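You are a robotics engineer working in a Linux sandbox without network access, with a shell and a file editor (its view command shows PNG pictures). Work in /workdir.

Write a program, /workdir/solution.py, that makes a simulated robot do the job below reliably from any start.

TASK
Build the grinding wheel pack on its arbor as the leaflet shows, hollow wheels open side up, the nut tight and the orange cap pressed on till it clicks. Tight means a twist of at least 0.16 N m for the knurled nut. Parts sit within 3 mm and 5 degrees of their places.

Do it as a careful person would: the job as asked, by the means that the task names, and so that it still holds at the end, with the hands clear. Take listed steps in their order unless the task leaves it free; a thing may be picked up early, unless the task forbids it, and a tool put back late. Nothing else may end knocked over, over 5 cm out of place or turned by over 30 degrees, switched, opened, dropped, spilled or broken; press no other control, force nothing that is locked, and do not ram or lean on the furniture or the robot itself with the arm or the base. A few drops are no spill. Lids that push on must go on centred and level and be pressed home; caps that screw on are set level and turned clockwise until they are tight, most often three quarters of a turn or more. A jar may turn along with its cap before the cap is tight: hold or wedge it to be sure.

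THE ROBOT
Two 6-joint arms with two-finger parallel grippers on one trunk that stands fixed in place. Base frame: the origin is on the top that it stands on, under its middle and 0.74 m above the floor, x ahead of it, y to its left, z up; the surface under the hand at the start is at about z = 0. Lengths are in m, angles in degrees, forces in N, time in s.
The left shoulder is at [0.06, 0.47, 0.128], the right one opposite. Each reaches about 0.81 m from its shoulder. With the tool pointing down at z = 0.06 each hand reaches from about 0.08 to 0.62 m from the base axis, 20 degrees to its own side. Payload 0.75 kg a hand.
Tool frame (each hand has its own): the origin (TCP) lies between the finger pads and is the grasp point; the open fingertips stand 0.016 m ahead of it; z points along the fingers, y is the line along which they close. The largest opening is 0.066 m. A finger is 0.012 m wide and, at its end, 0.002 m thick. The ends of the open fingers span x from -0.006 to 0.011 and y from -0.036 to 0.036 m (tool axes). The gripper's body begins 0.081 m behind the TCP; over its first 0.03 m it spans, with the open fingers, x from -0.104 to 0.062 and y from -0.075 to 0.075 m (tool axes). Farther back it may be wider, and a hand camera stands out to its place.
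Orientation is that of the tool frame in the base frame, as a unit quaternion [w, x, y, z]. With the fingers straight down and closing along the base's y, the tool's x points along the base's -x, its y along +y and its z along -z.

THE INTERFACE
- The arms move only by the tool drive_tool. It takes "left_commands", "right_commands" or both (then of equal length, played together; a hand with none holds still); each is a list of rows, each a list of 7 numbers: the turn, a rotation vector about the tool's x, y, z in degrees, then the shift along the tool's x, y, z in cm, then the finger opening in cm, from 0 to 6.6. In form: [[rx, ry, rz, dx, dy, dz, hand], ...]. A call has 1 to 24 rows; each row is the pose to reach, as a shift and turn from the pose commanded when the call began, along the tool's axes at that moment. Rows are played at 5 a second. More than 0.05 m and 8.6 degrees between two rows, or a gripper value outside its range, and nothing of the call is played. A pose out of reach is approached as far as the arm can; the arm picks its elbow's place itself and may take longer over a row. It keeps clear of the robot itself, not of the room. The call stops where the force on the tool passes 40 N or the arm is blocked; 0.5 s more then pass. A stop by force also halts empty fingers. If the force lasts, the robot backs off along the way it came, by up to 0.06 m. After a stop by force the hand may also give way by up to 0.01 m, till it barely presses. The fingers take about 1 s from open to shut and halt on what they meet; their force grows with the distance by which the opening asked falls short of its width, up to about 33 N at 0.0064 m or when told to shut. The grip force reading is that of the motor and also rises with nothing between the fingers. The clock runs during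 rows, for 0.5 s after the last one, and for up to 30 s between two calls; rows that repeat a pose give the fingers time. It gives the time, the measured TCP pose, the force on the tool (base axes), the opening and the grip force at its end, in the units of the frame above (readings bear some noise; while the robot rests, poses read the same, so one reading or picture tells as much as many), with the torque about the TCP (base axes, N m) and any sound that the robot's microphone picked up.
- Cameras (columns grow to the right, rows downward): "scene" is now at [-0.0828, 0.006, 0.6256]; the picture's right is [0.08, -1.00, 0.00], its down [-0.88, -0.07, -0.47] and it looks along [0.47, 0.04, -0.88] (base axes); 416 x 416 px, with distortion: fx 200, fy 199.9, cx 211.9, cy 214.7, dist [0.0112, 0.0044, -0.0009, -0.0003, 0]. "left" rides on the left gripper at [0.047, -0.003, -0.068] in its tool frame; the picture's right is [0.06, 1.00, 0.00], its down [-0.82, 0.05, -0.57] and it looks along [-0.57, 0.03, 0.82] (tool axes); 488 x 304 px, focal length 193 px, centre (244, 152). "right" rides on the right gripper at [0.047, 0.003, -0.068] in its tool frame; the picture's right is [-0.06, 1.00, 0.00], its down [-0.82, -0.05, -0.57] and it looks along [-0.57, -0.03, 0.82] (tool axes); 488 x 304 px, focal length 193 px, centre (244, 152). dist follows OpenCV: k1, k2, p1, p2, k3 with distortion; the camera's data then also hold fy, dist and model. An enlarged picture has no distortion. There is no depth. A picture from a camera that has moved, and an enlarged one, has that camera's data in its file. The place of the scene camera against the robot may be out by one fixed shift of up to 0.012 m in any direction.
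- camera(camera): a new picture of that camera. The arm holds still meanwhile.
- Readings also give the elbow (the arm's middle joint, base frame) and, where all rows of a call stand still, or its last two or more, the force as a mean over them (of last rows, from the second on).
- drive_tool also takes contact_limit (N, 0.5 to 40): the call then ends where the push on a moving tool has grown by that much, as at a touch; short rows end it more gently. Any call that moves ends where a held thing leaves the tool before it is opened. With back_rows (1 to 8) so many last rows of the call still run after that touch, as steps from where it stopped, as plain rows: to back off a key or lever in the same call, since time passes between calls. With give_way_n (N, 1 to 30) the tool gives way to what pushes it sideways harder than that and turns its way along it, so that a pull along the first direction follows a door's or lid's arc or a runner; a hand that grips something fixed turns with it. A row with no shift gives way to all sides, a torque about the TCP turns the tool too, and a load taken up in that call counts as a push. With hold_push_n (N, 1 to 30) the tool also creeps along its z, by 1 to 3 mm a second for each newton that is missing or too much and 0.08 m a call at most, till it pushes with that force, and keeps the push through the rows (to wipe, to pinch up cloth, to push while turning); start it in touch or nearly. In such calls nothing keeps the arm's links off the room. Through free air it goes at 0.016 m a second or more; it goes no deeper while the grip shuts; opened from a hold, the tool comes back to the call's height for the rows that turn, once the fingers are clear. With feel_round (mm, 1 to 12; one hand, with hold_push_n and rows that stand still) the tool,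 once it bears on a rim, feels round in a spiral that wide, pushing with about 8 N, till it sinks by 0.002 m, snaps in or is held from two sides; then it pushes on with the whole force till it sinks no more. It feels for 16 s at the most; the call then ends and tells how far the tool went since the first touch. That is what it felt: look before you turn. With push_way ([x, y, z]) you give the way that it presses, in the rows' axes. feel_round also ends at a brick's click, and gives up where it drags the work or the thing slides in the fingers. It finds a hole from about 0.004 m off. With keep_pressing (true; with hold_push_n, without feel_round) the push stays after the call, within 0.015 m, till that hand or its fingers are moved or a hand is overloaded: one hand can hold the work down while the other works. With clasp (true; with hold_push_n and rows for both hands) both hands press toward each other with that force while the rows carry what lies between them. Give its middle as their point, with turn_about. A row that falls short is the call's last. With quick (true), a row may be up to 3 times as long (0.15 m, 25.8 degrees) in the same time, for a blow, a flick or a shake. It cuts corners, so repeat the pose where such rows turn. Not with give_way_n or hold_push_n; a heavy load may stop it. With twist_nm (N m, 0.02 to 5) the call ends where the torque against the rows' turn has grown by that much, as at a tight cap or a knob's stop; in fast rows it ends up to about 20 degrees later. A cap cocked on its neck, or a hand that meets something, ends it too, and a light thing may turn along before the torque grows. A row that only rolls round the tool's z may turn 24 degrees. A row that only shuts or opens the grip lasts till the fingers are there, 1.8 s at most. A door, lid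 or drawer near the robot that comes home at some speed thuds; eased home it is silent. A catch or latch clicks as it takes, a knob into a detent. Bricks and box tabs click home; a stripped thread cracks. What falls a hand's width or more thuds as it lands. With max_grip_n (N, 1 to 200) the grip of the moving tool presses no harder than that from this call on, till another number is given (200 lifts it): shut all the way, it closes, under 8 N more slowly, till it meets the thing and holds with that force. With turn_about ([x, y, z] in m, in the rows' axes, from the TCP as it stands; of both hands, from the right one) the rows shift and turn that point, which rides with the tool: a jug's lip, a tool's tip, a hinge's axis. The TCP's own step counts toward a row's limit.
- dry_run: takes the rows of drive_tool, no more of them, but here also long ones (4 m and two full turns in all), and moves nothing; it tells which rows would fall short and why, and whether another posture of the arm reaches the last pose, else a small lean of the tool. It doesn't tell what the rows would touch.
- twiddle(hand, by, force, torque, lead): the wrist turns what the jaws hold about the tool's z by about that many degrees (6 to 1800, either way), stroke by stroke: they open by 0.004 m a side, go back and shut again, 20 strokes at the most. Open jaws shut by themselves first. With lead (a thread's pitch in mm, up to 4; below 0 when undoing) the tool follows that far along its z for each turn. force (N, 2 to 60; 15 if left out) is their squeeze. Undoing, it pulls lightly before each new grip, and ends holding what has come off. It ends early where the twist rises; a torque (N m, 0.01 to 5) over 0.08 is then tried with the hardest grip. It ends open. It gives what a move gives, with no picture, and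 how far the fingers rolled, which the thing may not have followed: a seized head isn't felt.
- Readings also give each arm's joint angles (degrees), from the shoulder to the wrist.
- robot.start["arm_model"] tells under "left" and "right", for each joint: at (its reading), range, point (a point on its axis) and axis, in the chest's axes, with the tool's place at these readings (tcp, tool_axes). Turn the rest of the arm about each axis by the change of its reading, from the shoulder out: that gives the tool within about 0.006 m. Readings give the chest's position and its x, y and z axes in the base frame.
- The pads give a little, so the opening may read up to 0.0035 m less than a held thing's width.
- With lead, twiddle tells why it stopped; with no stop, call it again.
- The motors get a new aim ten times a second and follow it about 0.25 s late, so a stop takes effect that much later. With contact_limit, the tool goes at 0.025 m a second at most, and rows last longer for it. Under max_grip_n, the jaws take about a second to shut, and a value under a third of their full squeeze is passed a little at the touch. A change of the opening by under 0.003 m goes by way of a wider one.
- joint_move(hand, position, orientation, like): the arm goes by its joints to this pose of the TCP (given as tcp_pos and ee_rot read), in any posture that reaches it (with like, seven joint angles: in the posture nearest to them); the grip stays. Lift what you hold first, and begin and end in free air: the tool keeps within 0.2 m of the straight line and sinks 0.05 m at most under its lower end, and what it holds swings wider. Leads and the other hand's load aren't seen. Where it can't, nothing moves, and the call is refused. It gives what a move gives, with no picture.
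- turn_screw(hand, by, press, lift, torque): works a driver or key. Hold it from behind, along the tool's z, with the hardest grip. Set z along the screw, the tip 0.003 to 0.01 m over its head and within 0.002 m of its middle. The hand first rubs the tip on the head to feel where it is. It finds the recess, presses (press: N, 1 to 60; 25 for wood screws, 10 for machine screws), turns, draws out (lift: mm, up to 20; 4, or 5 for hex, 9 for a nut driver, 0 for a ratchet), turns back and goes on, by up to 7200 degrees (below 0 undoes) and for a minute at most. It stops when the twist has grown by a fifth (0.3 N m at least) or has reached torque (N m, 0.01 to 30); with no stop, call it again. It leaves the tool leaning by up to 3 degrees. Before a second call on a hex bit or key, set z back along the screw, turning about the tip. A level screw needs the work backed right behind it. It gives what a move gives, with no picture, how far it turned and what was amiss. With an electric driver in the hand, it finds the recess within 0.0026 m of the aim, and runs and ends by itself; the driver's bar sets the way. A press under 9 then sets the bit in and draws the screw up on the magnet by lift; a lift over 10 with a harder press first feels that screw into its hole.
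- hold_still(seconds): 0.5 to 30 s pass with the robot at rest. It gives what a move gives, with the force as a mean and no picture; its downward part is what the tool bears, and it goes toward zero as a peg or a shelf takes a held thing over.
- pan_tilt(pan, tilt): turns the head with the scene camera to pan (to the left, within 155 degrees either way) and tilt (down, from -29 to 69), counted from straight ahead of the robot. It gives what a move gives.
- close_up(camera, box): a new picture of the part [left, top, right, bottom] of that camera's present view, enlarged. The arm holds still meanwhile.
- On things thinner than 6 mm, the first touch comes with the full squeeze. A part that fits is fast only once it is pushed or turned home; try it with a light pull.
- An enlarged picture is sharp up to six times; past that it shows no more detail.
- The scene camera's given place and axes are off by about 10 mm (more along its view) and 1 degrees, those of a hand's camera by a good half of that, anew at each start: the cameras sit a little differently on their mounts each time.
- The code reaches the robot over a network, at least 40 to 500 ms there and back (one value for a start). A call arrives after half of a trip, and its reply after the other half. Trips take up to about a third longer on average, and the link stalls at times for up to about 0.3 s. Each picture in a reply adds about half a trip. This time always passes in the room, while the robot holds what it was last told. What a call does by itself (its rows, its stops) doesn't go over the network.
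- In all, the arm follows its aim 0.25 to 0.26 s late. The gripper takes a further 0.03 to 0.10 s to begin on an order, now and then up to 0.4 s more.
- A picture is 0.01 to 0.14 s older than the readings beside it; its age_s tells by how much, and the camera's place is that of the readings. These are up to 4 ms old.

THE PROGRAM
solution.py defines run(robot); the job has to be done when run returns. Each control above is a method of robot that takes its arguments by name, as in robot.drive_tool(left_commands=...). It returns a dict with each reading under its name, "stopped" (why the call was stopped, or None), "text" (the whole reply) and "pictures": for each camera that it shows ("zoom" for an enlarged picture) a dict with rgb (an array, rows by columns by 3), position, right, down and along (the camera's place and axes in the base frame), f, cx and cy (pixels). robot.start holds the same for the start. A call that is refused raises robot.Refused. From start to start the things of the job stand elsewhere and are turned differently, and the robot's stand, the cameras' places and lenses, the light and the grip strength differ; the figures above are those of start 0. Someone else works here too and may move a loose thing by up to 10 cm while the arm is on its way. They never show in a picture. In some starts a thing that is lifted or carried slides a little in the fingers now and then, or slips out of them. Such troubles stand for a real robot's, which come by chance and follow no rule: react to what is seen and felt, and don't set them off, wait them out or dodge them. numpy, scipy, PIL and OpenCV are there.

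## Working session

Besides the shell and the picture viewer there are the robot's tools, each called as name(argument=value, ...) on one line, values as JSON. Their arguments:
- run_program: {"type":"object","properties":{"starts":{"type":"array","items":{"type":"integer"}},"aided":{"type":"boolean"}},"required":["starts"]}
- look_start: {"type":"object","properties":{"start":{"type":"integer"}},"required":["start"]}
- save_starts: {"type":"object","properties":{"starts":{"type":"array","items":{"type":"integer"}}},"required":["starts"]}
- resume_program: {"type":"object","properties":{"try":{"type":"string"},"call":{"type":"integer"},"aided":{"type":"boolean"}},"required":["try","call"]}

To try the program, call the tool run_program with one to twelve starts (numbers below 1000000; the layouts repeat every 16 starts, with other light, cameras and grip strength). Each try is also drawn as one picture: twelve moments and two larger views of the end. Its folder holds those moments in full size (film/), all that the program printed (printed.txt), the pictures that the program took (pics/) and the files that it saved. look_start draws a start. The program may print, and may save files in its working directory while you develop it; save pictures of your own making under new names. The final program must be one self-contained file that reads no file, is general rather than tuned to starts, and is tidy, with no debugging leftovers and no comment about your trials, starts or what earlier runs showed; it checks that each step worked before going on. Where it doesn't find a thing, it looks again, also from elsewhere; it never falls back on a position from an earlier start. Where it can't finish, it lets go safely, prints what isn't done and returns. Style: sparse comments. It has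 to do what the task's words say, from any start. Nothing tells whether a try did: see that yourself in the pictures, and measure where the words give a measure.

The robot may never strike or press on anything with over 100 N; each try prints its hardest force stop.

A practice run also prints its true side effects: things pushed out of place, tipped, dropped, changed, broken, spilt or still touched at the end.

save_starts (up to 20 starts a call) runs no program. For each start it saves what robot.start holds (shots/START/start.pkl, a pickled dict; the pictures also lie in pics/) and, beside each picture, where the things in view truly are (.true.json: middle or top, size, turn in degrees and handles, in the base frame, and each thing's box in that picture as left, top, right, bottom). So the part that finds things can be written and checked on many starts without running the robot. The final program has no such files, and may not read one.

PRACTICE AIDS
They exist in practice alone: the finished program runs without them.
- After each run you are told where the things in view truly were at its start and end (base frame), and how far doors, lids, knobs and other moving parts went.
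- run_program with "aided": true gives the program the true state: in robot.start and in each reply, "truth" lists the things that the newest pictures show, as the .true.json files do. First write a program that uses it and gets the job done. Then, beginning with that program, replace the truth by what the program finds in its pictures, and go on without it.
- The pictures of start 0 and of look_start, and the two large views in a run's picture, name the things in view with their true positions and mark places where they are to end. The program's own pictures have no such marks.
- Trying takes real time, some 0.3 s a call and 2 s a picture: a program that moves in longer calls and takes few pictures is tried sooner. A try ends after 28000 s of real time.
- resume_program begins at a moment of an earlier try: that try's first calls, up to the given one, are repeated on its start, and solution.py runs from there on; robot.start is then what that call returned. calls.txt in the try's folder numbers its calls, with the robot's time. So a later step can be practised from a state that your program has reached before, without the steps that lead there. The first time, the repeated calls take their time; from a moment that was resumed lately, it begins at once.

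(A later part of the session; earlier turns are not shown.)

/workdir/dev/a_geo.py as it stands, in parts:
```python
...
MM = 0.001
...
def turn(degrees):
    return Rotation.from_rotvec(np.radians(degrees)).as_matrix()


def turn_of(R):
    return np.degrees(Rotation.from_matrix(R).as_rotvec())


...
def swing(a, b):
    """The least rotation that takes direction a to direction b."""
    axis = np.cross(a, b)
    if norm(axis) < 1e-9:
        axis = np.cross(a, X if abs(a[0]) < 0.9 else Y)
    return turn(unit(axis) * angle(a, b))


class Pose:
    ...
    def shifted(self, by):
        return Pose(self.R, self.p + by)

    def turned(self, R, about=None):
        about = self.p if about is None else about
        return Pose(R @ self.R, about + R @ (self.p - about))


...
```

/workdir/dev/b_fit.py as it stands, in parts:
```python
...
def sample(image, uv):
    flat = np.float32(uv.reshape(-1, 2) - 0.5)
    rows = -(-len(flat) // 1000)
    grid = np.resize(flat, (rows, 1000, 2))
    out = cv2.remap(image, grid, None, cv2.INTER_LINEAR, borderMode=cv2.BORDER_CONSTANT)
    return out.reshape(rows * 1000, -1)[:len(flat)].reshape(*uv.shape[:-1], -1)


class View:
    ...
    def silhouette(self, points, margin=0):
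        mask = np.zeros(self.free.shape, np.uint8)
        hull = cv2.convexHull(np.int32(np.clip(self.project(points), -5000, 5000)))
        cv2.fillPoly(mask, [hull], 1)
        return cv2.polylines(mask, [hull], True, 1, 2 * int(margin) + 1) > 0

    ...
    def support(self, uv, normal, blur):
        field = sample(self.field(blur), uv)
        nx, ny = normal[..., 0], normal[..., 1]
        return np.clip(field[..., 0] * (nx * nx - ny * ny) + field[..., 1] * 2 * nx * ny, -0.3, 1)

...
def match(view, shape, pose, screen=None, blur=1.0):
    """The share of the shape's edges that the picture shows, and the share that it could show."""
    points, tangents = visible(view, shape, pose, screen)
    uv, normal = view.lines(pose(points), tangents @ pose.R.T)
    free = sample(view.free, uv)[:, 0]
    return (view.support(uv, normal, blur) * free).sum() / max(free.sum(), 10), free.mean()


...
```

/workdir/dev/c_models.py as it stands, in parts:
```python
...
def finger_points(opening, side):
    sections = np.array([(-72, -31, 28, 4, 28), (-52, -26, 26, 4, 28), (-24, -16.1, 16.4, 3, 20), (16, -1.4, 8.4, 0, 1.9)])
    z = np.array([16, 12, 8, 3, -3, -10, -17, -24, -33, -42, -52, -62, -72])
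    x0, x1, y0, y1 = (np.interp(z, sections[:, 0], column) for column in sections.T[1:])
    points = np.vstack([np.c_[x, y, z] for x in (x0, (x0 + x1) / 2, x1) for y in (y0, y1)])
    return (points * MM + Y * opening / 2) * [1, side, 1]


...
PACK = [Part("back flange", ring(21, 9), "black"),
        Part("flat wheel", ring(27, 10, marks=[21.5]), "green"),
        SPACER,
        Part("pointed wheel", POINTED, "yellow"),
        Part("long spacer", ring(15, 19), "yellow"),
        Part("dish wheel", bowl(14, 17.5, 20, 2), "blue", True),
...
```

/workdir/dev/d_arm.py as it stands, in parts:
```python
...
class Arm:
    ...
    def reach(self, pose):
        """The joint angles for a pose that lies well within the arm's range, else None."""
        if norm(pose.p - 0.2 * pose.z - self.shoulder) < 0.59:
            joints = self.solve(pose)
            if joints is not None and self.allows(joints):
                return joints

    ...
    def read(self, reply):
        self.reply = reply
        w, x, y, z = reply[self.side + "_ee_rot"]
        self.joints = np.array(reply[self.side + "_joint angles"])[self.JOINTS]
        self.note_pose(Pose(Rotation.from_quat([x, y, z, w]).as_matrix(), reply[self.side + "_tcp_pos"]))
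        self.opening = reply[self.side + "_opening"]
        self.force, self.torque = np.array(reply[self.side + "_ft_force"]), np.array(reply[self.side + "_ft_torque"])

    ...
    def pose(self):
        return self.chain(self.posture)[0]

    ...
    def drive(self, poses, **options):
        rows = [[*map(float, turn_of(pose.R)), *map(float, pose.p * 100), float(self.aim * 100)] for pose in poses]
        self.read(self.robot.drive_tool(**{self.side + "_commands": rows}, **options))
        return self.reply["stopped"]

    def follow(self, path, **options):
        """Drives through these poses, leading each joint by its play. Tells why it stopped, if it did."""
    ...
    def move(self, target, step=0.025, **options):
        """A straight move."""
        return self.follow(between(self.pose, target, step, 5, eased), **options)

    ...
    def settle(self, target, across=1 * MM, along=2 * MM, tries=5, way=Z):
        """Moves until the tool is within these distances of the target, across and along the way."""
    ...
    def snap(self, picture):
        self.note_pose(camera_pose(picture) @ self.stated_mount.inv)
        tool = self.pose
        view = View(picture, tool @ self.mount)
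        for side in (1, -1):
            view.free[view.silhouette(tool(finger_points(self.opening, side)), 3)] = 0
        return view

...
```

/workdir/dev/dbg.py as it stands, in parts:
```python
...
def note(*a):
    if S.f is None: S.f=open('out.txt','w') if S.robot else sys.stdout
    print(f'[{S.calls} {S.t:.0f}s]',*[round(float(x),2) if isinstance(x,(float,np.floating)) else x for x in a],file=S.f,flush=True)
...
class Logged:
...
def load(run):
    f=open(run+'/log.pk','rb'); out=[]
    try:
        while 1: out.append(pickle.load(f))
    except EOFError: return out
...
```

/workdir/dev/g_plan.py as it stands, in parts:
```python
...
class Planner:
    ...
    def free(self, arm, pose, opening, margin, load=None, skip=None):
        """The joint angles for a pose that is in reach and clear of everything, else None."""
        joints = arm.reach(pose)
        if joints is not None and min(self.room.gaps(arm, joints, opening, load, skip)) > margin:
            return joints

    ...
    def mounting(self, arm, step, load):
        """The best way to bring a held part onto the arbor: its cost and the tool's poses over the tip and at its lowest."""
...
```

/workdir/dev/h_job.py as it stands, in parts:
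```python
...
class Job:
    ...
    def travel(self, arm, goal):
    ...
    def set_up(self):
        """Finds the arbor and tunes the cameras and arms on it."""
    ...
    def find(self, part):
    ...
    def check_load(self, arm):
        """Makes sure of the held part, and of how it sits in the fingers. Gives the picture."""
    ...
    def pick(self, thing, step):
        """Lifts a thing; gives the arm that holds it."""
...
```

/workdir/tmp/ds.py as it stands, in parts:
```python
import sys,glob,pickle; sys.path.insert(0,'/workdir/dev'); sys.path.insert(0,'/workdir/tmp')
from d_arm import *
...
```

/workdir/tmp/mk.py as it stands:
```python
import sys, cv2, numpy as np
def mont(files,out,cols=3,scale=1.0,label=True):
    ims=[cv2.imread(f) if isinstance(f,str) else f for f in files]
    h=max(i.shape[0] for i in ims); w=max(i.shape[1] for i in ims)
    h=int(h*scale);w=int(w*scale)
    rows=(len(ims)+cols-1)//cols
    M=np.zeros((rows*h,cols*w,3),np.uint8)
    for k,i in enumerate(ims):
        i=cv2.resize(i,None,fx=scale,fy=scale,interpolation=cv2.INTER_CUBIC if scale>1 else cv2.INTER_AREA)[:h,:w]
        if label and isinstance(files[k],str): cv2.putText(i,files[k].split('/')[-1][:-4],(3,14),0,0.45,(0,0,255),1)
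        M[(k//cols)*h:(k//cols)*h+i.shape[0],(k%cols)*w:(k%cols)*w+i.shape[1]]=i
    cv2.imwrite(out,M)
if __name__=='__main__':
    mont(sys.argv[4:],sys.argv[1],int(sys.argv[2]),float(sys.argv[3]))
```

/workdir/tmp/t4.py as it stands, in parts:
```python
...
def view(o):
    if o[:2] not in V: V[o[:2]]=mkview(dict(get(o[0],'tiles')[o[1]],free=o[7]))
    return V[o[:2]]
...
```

```bash
cd /workdir && python3 - <<'E'
import sys; sys.path.insert(0,'dev')
from dbg import *
L=load('runs/015_start6')
for n,k,r in L[54:57]: print(n,{a:b for a,b in k.items() if 'commands' not in a},r['text'][:700],'\n')
E
cd runs/015_start6; python3 ../../tmp/mk.py ../../tmp/o.jpg 3 0.55 dbg/0037_far.jpg dbg/0039_near.jpg dbg/0046_held.jpg dbg/0050_held.jpg dbg/0050_over.jpg <(echo) 2>/dev/null; ls pics | tail -3; python3 - <<'E'
import sys,cv2,glob; sys.path.insert(0,'/workdir/tmp'); from mk import mont
f=sorted(glob.glob('pics/*zoom.png'))[-1]
mont(['dbg/0037_far.jpg','dbg/0039_near.jpg','dbg/0046_held.jpg','dbg/0050_held.jpg','dbg/0050_over.jpg',cv2.resize(cv2.imread(f),None,fx=2,fy=2)],'/workdir/tmp/o.jpg',3,0.55)
E
```

```text
drive_tool {'contact_limit': 18} time_s: 81.6
left_tcp_pos: [0.2667, 0.4652, 0.2163]
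left_ee_rot: [0.008, 0.015, 1.0, -0.001]
left_ft_force: [1.1, -0.2, 0.6]
left_ft_torque: [0.03, 0.02, 0.01]
left_opening: 0.0659
left_finger_force: 0.1
left_joint angles: [1.2, -29.5, 0.0, 120.0, 0.1, 88.7, -0.6]
left_elbow: [-0.036, 0.472, 0.418]
right_tcp_pos: [0.2689, 0.0396, 0.1442]
right_ee_rot: [0.1, -0.556, 0.822, 0.073]
right_ft_force: [-2.8, -5.8, -4.2]
right_ft_torque: [0.09, -0.07, 0.0]
right_opening: 0.04
right_finger_force: 31.7
right_joint angles: [67.5, 30.2, 0.0, 63.6, 0.7, 72.1, -0.9]
right_elbow: [0.137, -0.2833, 0.357]
right joints allow a turn about the tool's z of: [170.0, -170.0]
chest position: [-0.0001, -0.0, 0.1281] 

drive_tool {'contact_limit': 18} time_s: 83.5
left_tcp_pos: [0.2666, 0.4652, 0.2163]
left_ee_rot: [0.008, 0.015, 1.0, -0.001]
left_ft_force: [0.9, 0.8, 0.0]
left_ft_torque: [0.0, -0.01, 0.05]
left_opening: 0.0659
left_finger_force: 0.1
left_joint angles: [1.2, -29.5, 0.0, 120.0, 0.1, 88.7, -0.6]
left_elbow: [-0.036, 0.472, 0.418]
right_tcp_pos: [0.2687, 0.0388, 0.1427]
right_ee_rot: [0.112, -0.554, 0.821, 0.08]
right_ft_force: [-2.8, -4.4, -4.2]
right_ft_torque: [0.18, -0.14, -0.01]
right_opening: 0.04
right_finger_force: 31.7
right_joint angles: [67.5, 28.9, 0.0, 66.2, 0.7, 69.1, -0.9]
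right_elbow: [0.136, -0.2882, 0.3621]
right joints allow a turn about the tool's z of: [170.0, -170.0]
chest position: [-0.0001, -0.0, 0.12 

drive_tool {} time_s: 85.1
left_tcp_pos: [0.2666, 0.4652, 0.2163]
left_ee_rot: [0.008, 0.015, 1.0, -0.001]
left_ft_force: [0.7, -0.2, -0.3]
left_mean force: [0.64, -0.41, 0.13]
left_ft_torque: [0.03, -0.01, 0.03]
left_opening: 0.0659
left_finger_force: 0.1
left_joint angles: [1.2, -29.5, 0.0, 120.0, 0.1, 88.7, -0.6]
left_elbow: [-0.036, 0.472, 0.418]
right_tcp_pos: [0.2694, 0.0396, 0.1429]
right_ee_rot: [0.113, -0.555, 0.82, 0.081]
right_ft_force: [2.9, 3.3, 1.6]
right_mean force: [0.96, 2.05, 1.21]
right_ft_torque: [-0.06, 0.05, 0.02]
right_opening: 0.047
right_finger_force: 0.1
right_joint angles: [67.4, 28.9, 0.0, 66.3, 0.6, 68.9, -0.9]
right_elbow: [0.136, -0.2882, 0.3621]
right joints allow a turn ab 

059_zoom.png
068_zoom.json
068_zoom.png
```

View /workdir/tmp/o.jpg

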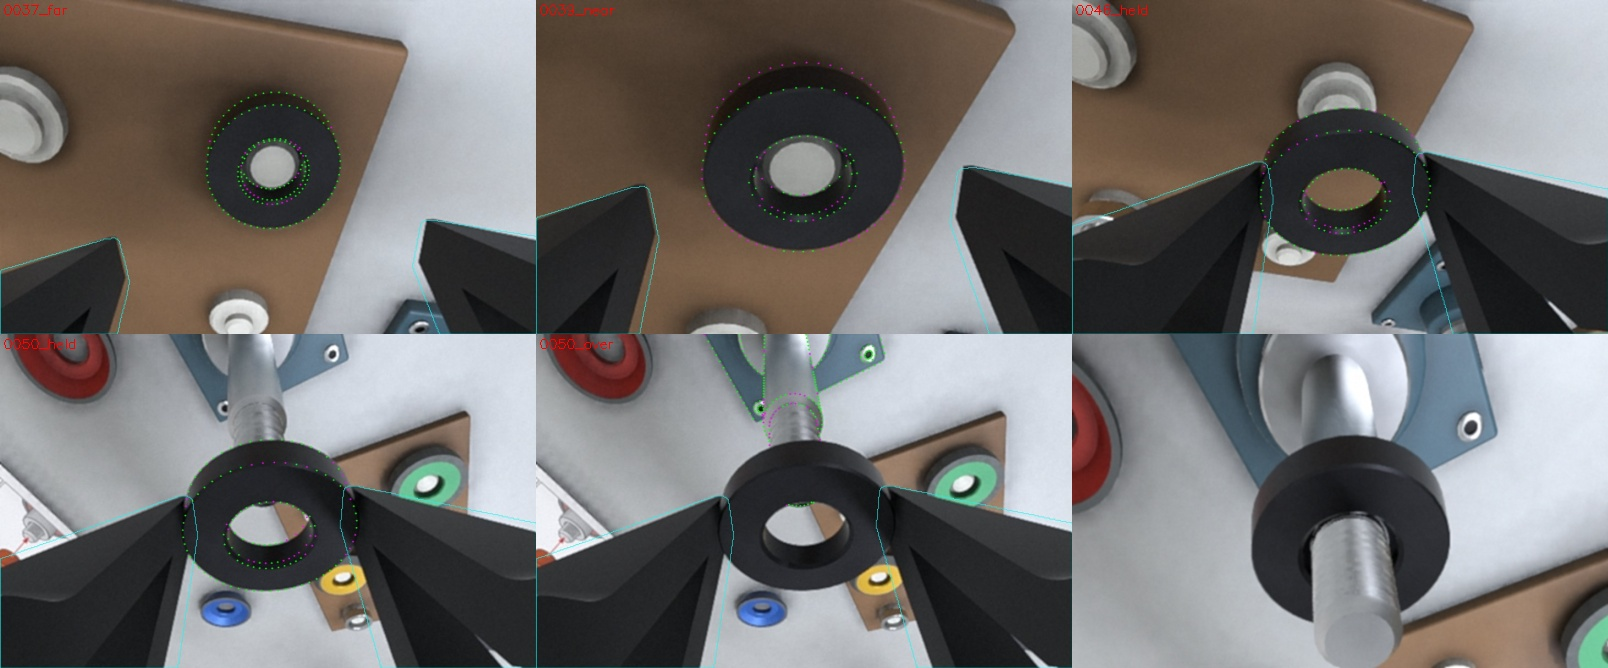

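```bash
cd /workdir && python3 - <<'E'
s=open('dev/d_arm.py').read()
s=s.replace('''            view.free[view.silhouette(tool(finger_points(self.opening, side)), 3)] = 0
''','''            points = finger_points(self.opening, side)
            for near, far in ((16, -3), (-3, -24), (-24, -42)):
                view.free[view.silhouette(tool(points[(points[:, 2] < (near + 1) * MM) & (points[:, 2] > (far - 1) * MM)]), 3)] = 0
''')
open('dev/d_arm.py','w').write(s)
s=open('dev/b_fit.py').read()
s=s.replace('''    rows = -(-len(flat) // 1000)
''','''    rows = len(flat) // 1000 + 1
''').replace("reshape(*uv.shape[:-1], -1)","reshape(*uv.shape[:-1], out.size // (rows * 1000))")
s=s.replace("return (view.support(uv, normal, blur) * free).sum() / max(free.sum(), 10), free.mean()","return (view.support(uv, normal, blur) * free).sum() / max(free.sum(), 10), free.sum() / max(len(free), 1)")
open('dev/b_fit.py','w').write(s)
E
cat > solution.py <<'E'
import sys; sys.path.insert(0,'/workdir/dev')
from h_job import *
from dbg import Logged, save_job
def run(robot):
    job=Job(Logged(robot)); job.set_up(); room=job.room; part=PACK[0]
    arm=job.pick(job.find(part),0); way=job.plan.mounting(arm,0,arm.load); job.travel(arm,arm.reach(way[1])); arm.settle(way[1]); job.check_load(arm)
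    way=job.plan.mounting(arm,0,arm.load); arm.settle(way[1]); T=way[1]; c0=(T@arm.load.pose).p
    def at(foot,off=np.zeros(3)): return T.shifted(Z*(foot*MM+part.height/2-c0[2])+off)
    def st(tag): 
        P=arm.pose@arm.load.pose; note(tag,(P.p-room.arbor.p-Z*part.height/2)/MM,turn_of(swing(Z,P.z))[:2],arm.force,arm.torque*10,(arm.reply['stopped'] or '')[:20]); return P.p[2]/MM-4.5
    arm.move(at(140)); arm.settle(at(139),0.6*MM,1.5*MM,3); st('start')
    for k in range(8):
        arm.drive([Pose(p=arm.pose.R.T@(-Z*2*MM))]); 
        if st('step')<122 or arm.force[2]>22: break
    offs=[np.array([np.cos(a),np.sin(a),0])*1.3*MM for a in(0.3,2.0,3.6,5.2)]
    for mode in('plain','twist','wiggle','giveway'):
        for off in offs:
            arm.move(at(141,off)); arm.settle(at(139,off),0.6*MM,1.5*MM,3); st('  start')
            axis=room.arbor.p+off
            if mode=='plain': arm.move(at(120,off),0.003,contact_limit=18)
            if mode=='twist': arm.follow([at(139-1.2*i,off).turned(turn(Z*8*np.sin(i*np.pi/4)),axis) for i in range(1,17)],contact_limit=18)
            if mode=='wiggle': arm.follow([at(139-1.0*i,off+2*MM*np.array([np.cos(i*1.3),np.sin(i*1.3),0])) for i in range(1,20)],contact_limit=18)
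            if mode=='giveway': arm.move(at(120,off),0.003,give_way_n=2)
            st(mode)
    arm.move(at(145))
E
```

```text
(no output)
```

run_program(starts=[6])

```text
start 6: the program ran to its end; ended at 204 s after 140 calls; force stops 0; side effects: wp flange is still touched; picture: runs/016_start6/film.png
truly, at the start (base frame, m): back flange middle [0.157, -0.093, 0.023], turned -87.0 degrees; flat grinding wheel middle [0.194, 0.194, 0.023], turned -93.0 degrees; short spacer middle [0.283, 0.349, 0.023], turned -93.0 degrees; pointed grinding wheel middle [0.279, 0.269, 0.023], turned -93.0 degrees; long spacer middle [0.386, 0.165, 0.01], turned -102.0 degrees; dish grinding wheel middle [0.411, 0.281, 0.007], turned 148.0 degrees; short spacer middle [0.24, -0.169, 0.023], turned -87.0 degrees; cup grinding wheel middle [0.367, 0.01, 0.01], turned 89.0 degrees; clamp collar middle [0.199, 0.274, 0.023], turned -93.0 degrees; knurled nut middle [0.111, -0.2, 0.01], turned 12.0 degrees; thread cap middle [0.379, -0.065, 0.008], turned -60.0 degrees; peg board middle [0.239, 0.272, 0.012], turned -93.0 degrees; work shorts middle [0.139, -0.702, 0.032], its own corners (two of the hem, then the upper outer ends) [[0.095, -0.694, 0.001], [0.105, -0.807, 0.001], [0.214, -0.816, 0.006], [0.235, -0.695, 0.002]], the middle of its top edge [0.172, -0.777, 0.001], 19% lying open; wheel pack leaflet middle [0.567, 0.01, 0.133], turned -93.0 degrees; peg board middle [0.2, -0.171, 0.012], turned -87.0 degrees
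truly, at the end (base frame, m): back flange middle [0.266, 0.039, 0.145], turned -38.0 degrees; flat grinding wheel middle [0.194, 0.194, 0.023], turned -93.0 degrees; short spacer middle [0.283, 0.349, 0.023], turned -93.0 degrees; pointed grinding wheel middle [0.279, 0.269, 0.023], turned -93.0 degrees; long spacer middle [0.386, 0.165, 0.01], turned -102.0 degrees; dish grinding wheel middle [0.411, 0.281, 0.007], turned 148.0 degrees; short spacer middle [0.24, -0.17, 0.023], turned -87.0 degrees; cup grinding wheel middle [0.367, 0.01, 0.01], turned 89.0 degrees; clamp collar middle [0.199, 0.274, 0.023], turned -93.0 degrees; knurled nut middle [0.111, -0.2, 0.01], turned 12.0 degrees; thread cap middle [0.379, -0.065, 0.008], turned -60.0 degrees; peg board middle [0.2, -0.171, 0.012], turned -87.0 degrees; peg board middle [0.239, 0.272, 0.012], turned -93.0 degrees; wheel pack leaflet middle [0.567, 0.01, 0.133], turned -93.0 degrees; shipping label middle [0.425, 0.805, 0.075], turned -90.0 degrees; label feeder middle [0.451, 0.805, 0.038], turned -90.0 degrees
```

```bash
cd /workdir && grep -v "settle\|found\|calibr\|sighting\|stopped stopped" runs/016_start6/out.txt | cut -c1-170
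```

```text
[2 3s] mount left [-1.3 -6.7 -2.2] [ 0.3 -0.2  0.2] 0.92
[4 5s] mount right [1.2 5.5 4.9] [-0.5  0.  -0.2] 0.89
[6 5s] scene arbor 0.58 [249.8  40.8   6.5] [-0.9  0.9  0.4]
[23 42s] leaflet [473.4  17.8   0.3] 0.82 boards [array([236.1, 270.6,   0. ]), array([ 200.8, -168. ,    0. ])] 11
[35 42s]   grasp 7.61 right lean 13.22 15.0 [ 80.8  13.8 113.2 -15.9  48.1  75.6]
[37 61s]   inspect back flange 0.5 rival 0.11 [-3.   1.1  4.5] 0.83
[37 61s]   grasp 4.83 right lean 14.98 15.0 [ 82.   12.8 114.7 -18.   46.4  71.9]
[39 62s]   track 0.31 [-0.7 -0.3 -0. ] 0.02
[41 64s]   track 0.29 [-0.1 -0.1 -0. ] 0.03
[41 64s]   at grip [1.  0.2 0.8] [-0.1 -0.8  2.2]
[42 66s]   shut 40.2 [5.3 1.1 8.6]
[45 68s]   in hand 0.29 [ 4.6 -0.1  8.6] 0.58 free 0.47 [ 3.   0.2 11.4] 1.14 was [5.3 0.  8.6] 40.2
[52 76s]   in hand 0.49 [ 3.4 -0.  11.1] 0.15 free 0.5 [ 3.1  0.1 11.3] 1.66 was [ 3.   0.2 11.4] 40.2
[61 83s] start [  0.1  -0.2 139.5] [-0.1  0.1] [-4.2 -9.9 -3.1] [ 0.9  0.2 -0.4] 
[62 84s] step [  0.4   0.4 138.7] [-0.1  0.1] [-3.  -7.8 -1.8] [-0.4  0.6 -0.3] 
[63 84s] step [  0.2   1.5 138.7] [ 0.  -0.1] [-1.4 -5.4 -0.8] [-0.3  0.7  0. ] 
[64 85s] step [  0.5   1.6 138.5] [ 0.1 -0.2] [ 1.  -0.3  2.3] [-1.3  1.  -0.3] 
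[65 86s] step [  1.    1.5 136.5] [ 0.1 -0.2] [-0.9 -1.8  2.4] [-1.3  0.3 -0.4] 
[66 87s] step [  0.9   1.6 135.6] [ 0.1 -0.2] [ 0.  -0.3  4. ] [-1.3  0.7 -0.4] 
[67 88s] step [  0.8   1.5 133.4] [ 0.1 -0.2] [-0.1 -1.6  3.8] [-1.6  0.9 -0.5] 
[68 88s] step [  0.8   1.5 133. ] [ 0.1 -0.2] [-0.8 -1.6  6.9] [-2.2  0.9 -0.6] 
[69 89s] step [  0.9   1.6 132.6] [ 0.1 -0.2] [ 0.3 -1.2 10. ] [-2.7  1.3 -0.5] 
[71 91s]   start [  1.3  -0.1 138.3] [0.1 0.2] [-1.3  0.1 -3.6] [ 0.4 -0.1 -0.9] 
[72 94s] plain [  0.9   0.6 130.7] [ 0.9 -0.4] [-0.7 -0.3 13.2] [-2.9  2.1 -0.7] 
[76 97s]   start [ -1.6   0.1 137. ] [-0.3  0.4] [-4.  -8.9 -3.4] [ 0.4 -0.3 -0.4] 
[77 99s] plain [  0.9   1.2 130.7] [ 0.6 -0.5] [-0.4 -2.2 15.1] [-3.5  1.7 -0.1] 
[81 102s]   start [ -1.5  -1.  139.2] [ 0.1 -0.1] [-2.6 -6.1 -2.5] [ 0.3 -0.6 -0.8] 
[82 104s] plain [  0.5  -0.6 124.8] [0.8 0. ] [ 0.  -1.2  3.3] [ 1.8 -0.5  0.6] 
[86 107s]   start [  0.6  -0.7 138.5] [ 0.1 -0.2] [ 5.  10.7  1.6] [-1.2 -0.1  0. ] 
[87 110s] plain [  0.7  -0.4 124.5] [ 0.8 -0.3] [ 1.7  3.9 10.7] [-0.7 -0.3 -0.2] 
[91 113s]   start [  1.9   0.6 137.2] [-0.3 -0.1] [-0.2 -0.1  0.6] [-0.7  0.7 -0.1] 
[92 119s] twist [  0.9  -0.5 124.7] [ 0.7 -0.1] [ 4.   9.4 -0.5] [ 0.1 -0.4 -1. ] 
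[93 120s]   start [ -0.8   0.9 138.8] [-0.4  0.3] [ -4.6 -10.1  -2.5] [ 0.5  0.4 -0.7] 
[94 126s] twist [  0.6  -0.3 125.4] [-0.  -0.2] [1.6 5.9 3.1] [-1.4  0.1 -1.7] 
[96 127s]   start [ -1.5  -0.5 140. ] [0.1 0.1] [4.9 9.9 1.3] [0.7 0.2 0.7] 
[97 133s] twist [  0.6  -0.4 124. ] [ 0.6 -0.3] [4.  7.3 1.1] [ 0.1 -0.9 -1.5] 
[101 136s]   start [  0.7  -1.9 136.5] [-0.4  0.1] [-3.1 -9.6 -2.6] [-0.1 -0.7  1. ] 
[102 141s] twist [  0.7  -0.4 124.9] [ 0.3 -0.3] [2.8 6.2 0. ] [-0.8 -0.2 -1. ] 
[106 145s]   start [  1.3   0.8 138. ] [-0.6  0.1] [ -4.2 -10.2  -3.2] [0.4 0.2 0.4] 
[107 152s] wiggle [  1.    0.8 130.6] [ 1.  -0.3] [ -6.3 -11.2   4.8] [-1.  -0.1 -1.1] 
[111 155s]   start [  0.9   1.4 138.5] [ 0.2 -0.1] [4.5 9.4 1.9] [-1.4 -0.4  1. ] 
[112 163s] wiggle [  0.6  -0.3 125.1] [ 0.3 -0. ] [ -6.  -11.6   2.3] [ 0.6 -0.5 -0.4] 
[115 166s]   start [ -1.6  -0.8 138.6] [-0.3 -0.1] [-1.7 -7.9 -1.6] [ 0.3 -1.3  0.8] 
[116 173s] wiggle [  0.5  -0.3 125.1] [0.5 0.2] [-2.3 -5.4  3.7] [0.  0.2 0.4] 
[119 176s]   start [  0.5  -1.5 139.2] [ 0.3 -0.1] [0.4 2.1 2.8] [-0.6  1.  -0.5] 
[120 183s] wiggle [  0.7  -0.2 125.2] [0.6 0.1] [-3.4 -8.7  1.7] [ 0.6 -0.7 -0.7] 
[124 186s]   start [  1.9   0.4 136.9] [-0.4  0.3] [-3.2 -9.2 -3.2] [0.6 0.2 0.8] 
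[125 188s] giveway [  1.1   1.4 131.8] [ 0.2 -0.2] [-1.4 -5.4  2.1] [-2.3  0.1  1. ] 
[129 191s]   start [  0.6   1.6 140.6] [ 0.2 -0.1] [ 1.1 -0.6  4.4] [-1.7  0.2 -0.9] 
[130 194s] giveway [  1.4   1.4 128.9] [ 0.6 -0.3] [-1.1 -8.2 19.5] [-3.9  1.2 -0.5] 
[133 196s]   start [ -1.2  -0.4 138. ] [-0.4  0.2] [ 1.5 -1.2 -6.2] [ 1.2 -0.8 -0.5] 
[134 198s] giveway [ -0.4   1.3 132.2] [ 1.3 -0.6] [5.9 7.5 7. ] [ 0.  -0.5 -1.1] 
[138 201s]   start [ -0.4  -1.4 135.8] [-0.1  0.1] [ 7.5 18.2 -1.6] [-0.2  0.4 -0.1] 
[139 203s] giveway [  0.9   0.2 127. ] [ 0.8 -0.3] [4.2 8.8 3.8] [ 0.  -0.2  0. ] 
```

```bash
cd /workdir; ls; wc -l dev/*.py; cat solution.py
```

```text
dev
pics
runs
shots
solution.py
start0
tmp
   65 dev/a_geo.py
  248 dev/b_fit.py
   52 dev/base.py
  127 dev/c_models.py
  239 dev/d_arm.py
   52 dev/dbg.py
  139 dev/e_find.py
   86 dev/f_room.py
  182 dev/g_plan.py
  348 dev/h_job.py
   50 dev/tools.py
 1588 total
import sys; sys.path.insert(0,'/workdir/dev')
from h_job import *
from dbg import Logged, save_job
def run(robot):
    job=Job(Logged(robot)); job.set_up(); room=job.room; part=PACK[0]
    arm=job.pick(job.find(part),0); way=job.plan.mounting(arm,0,arm.load); job.travel(arm,arm.reach(way[1])); arm.settle(way[1]); job.check_load(arm)
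    way=job.plan.mounting(arm,0,arm.load); arm.settle(way[1]); T=way[1]; c0=(T@arm.load.pose).p
    def at(foot,off=np.zeros(3)): return T.shifted(Z*(foot*MM+part.height/2-c0[2])+off)
    def st(tag): 
        P=arm.pose@arm.load.pose; note(tag,(P.p-room.arbor.p-Z*part.height/2)/MM,turn_of(swing(Z,P.z))[:2],arm.force,arm.torque*10,(arm.reply['stopped'] or '')[:20]); return P.p[2]/MM-4.5
    arm.move(at(140)); arm.settle(at(139),0.6*MM,1.5*MM,3); st('start')
    for k in range(8):
        arm.drive([Pose(p=arm.pose.R.T@(-Z*2*MM))]); 
        if st('step')<122 or arm.force[2]>22: break
    offs=[np.array([np.cos(a),np.sin(a),0])*1.3*MM for a in(0.3,2.0,3.6,5.2)]
    for mode in('plain','twist','wiggle','giveway'):
        for off in offs:
            arm.move(at(141,off)); arm.settle(at(139,off),0.6*MM,1.5*MM,3); st('  start')
            axis=room.arbor.p+off
            if mode=='plain': arm.move(at(120,off),0.003,contact_limit=18)
            if mode=='twist': arm.follow([at(139-1.2*i,off).turned(turn(Z*8*np.sin(i*np.pi/4)),axis) for i in range(1,17)],contact_limit=18)
            if mode=='wiggle': arm.follow([at(139-1.0*i,off+2*MM*np.array([np.cos(i*1.3),np.sin(i*1.3),0])) for i in range(1,20)],contact_limit=18)
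            if mode=='giveway': arm.move(at(120,off),0.003,give_way_n=2)
            st(mode)
    arm.move(at(145))
```

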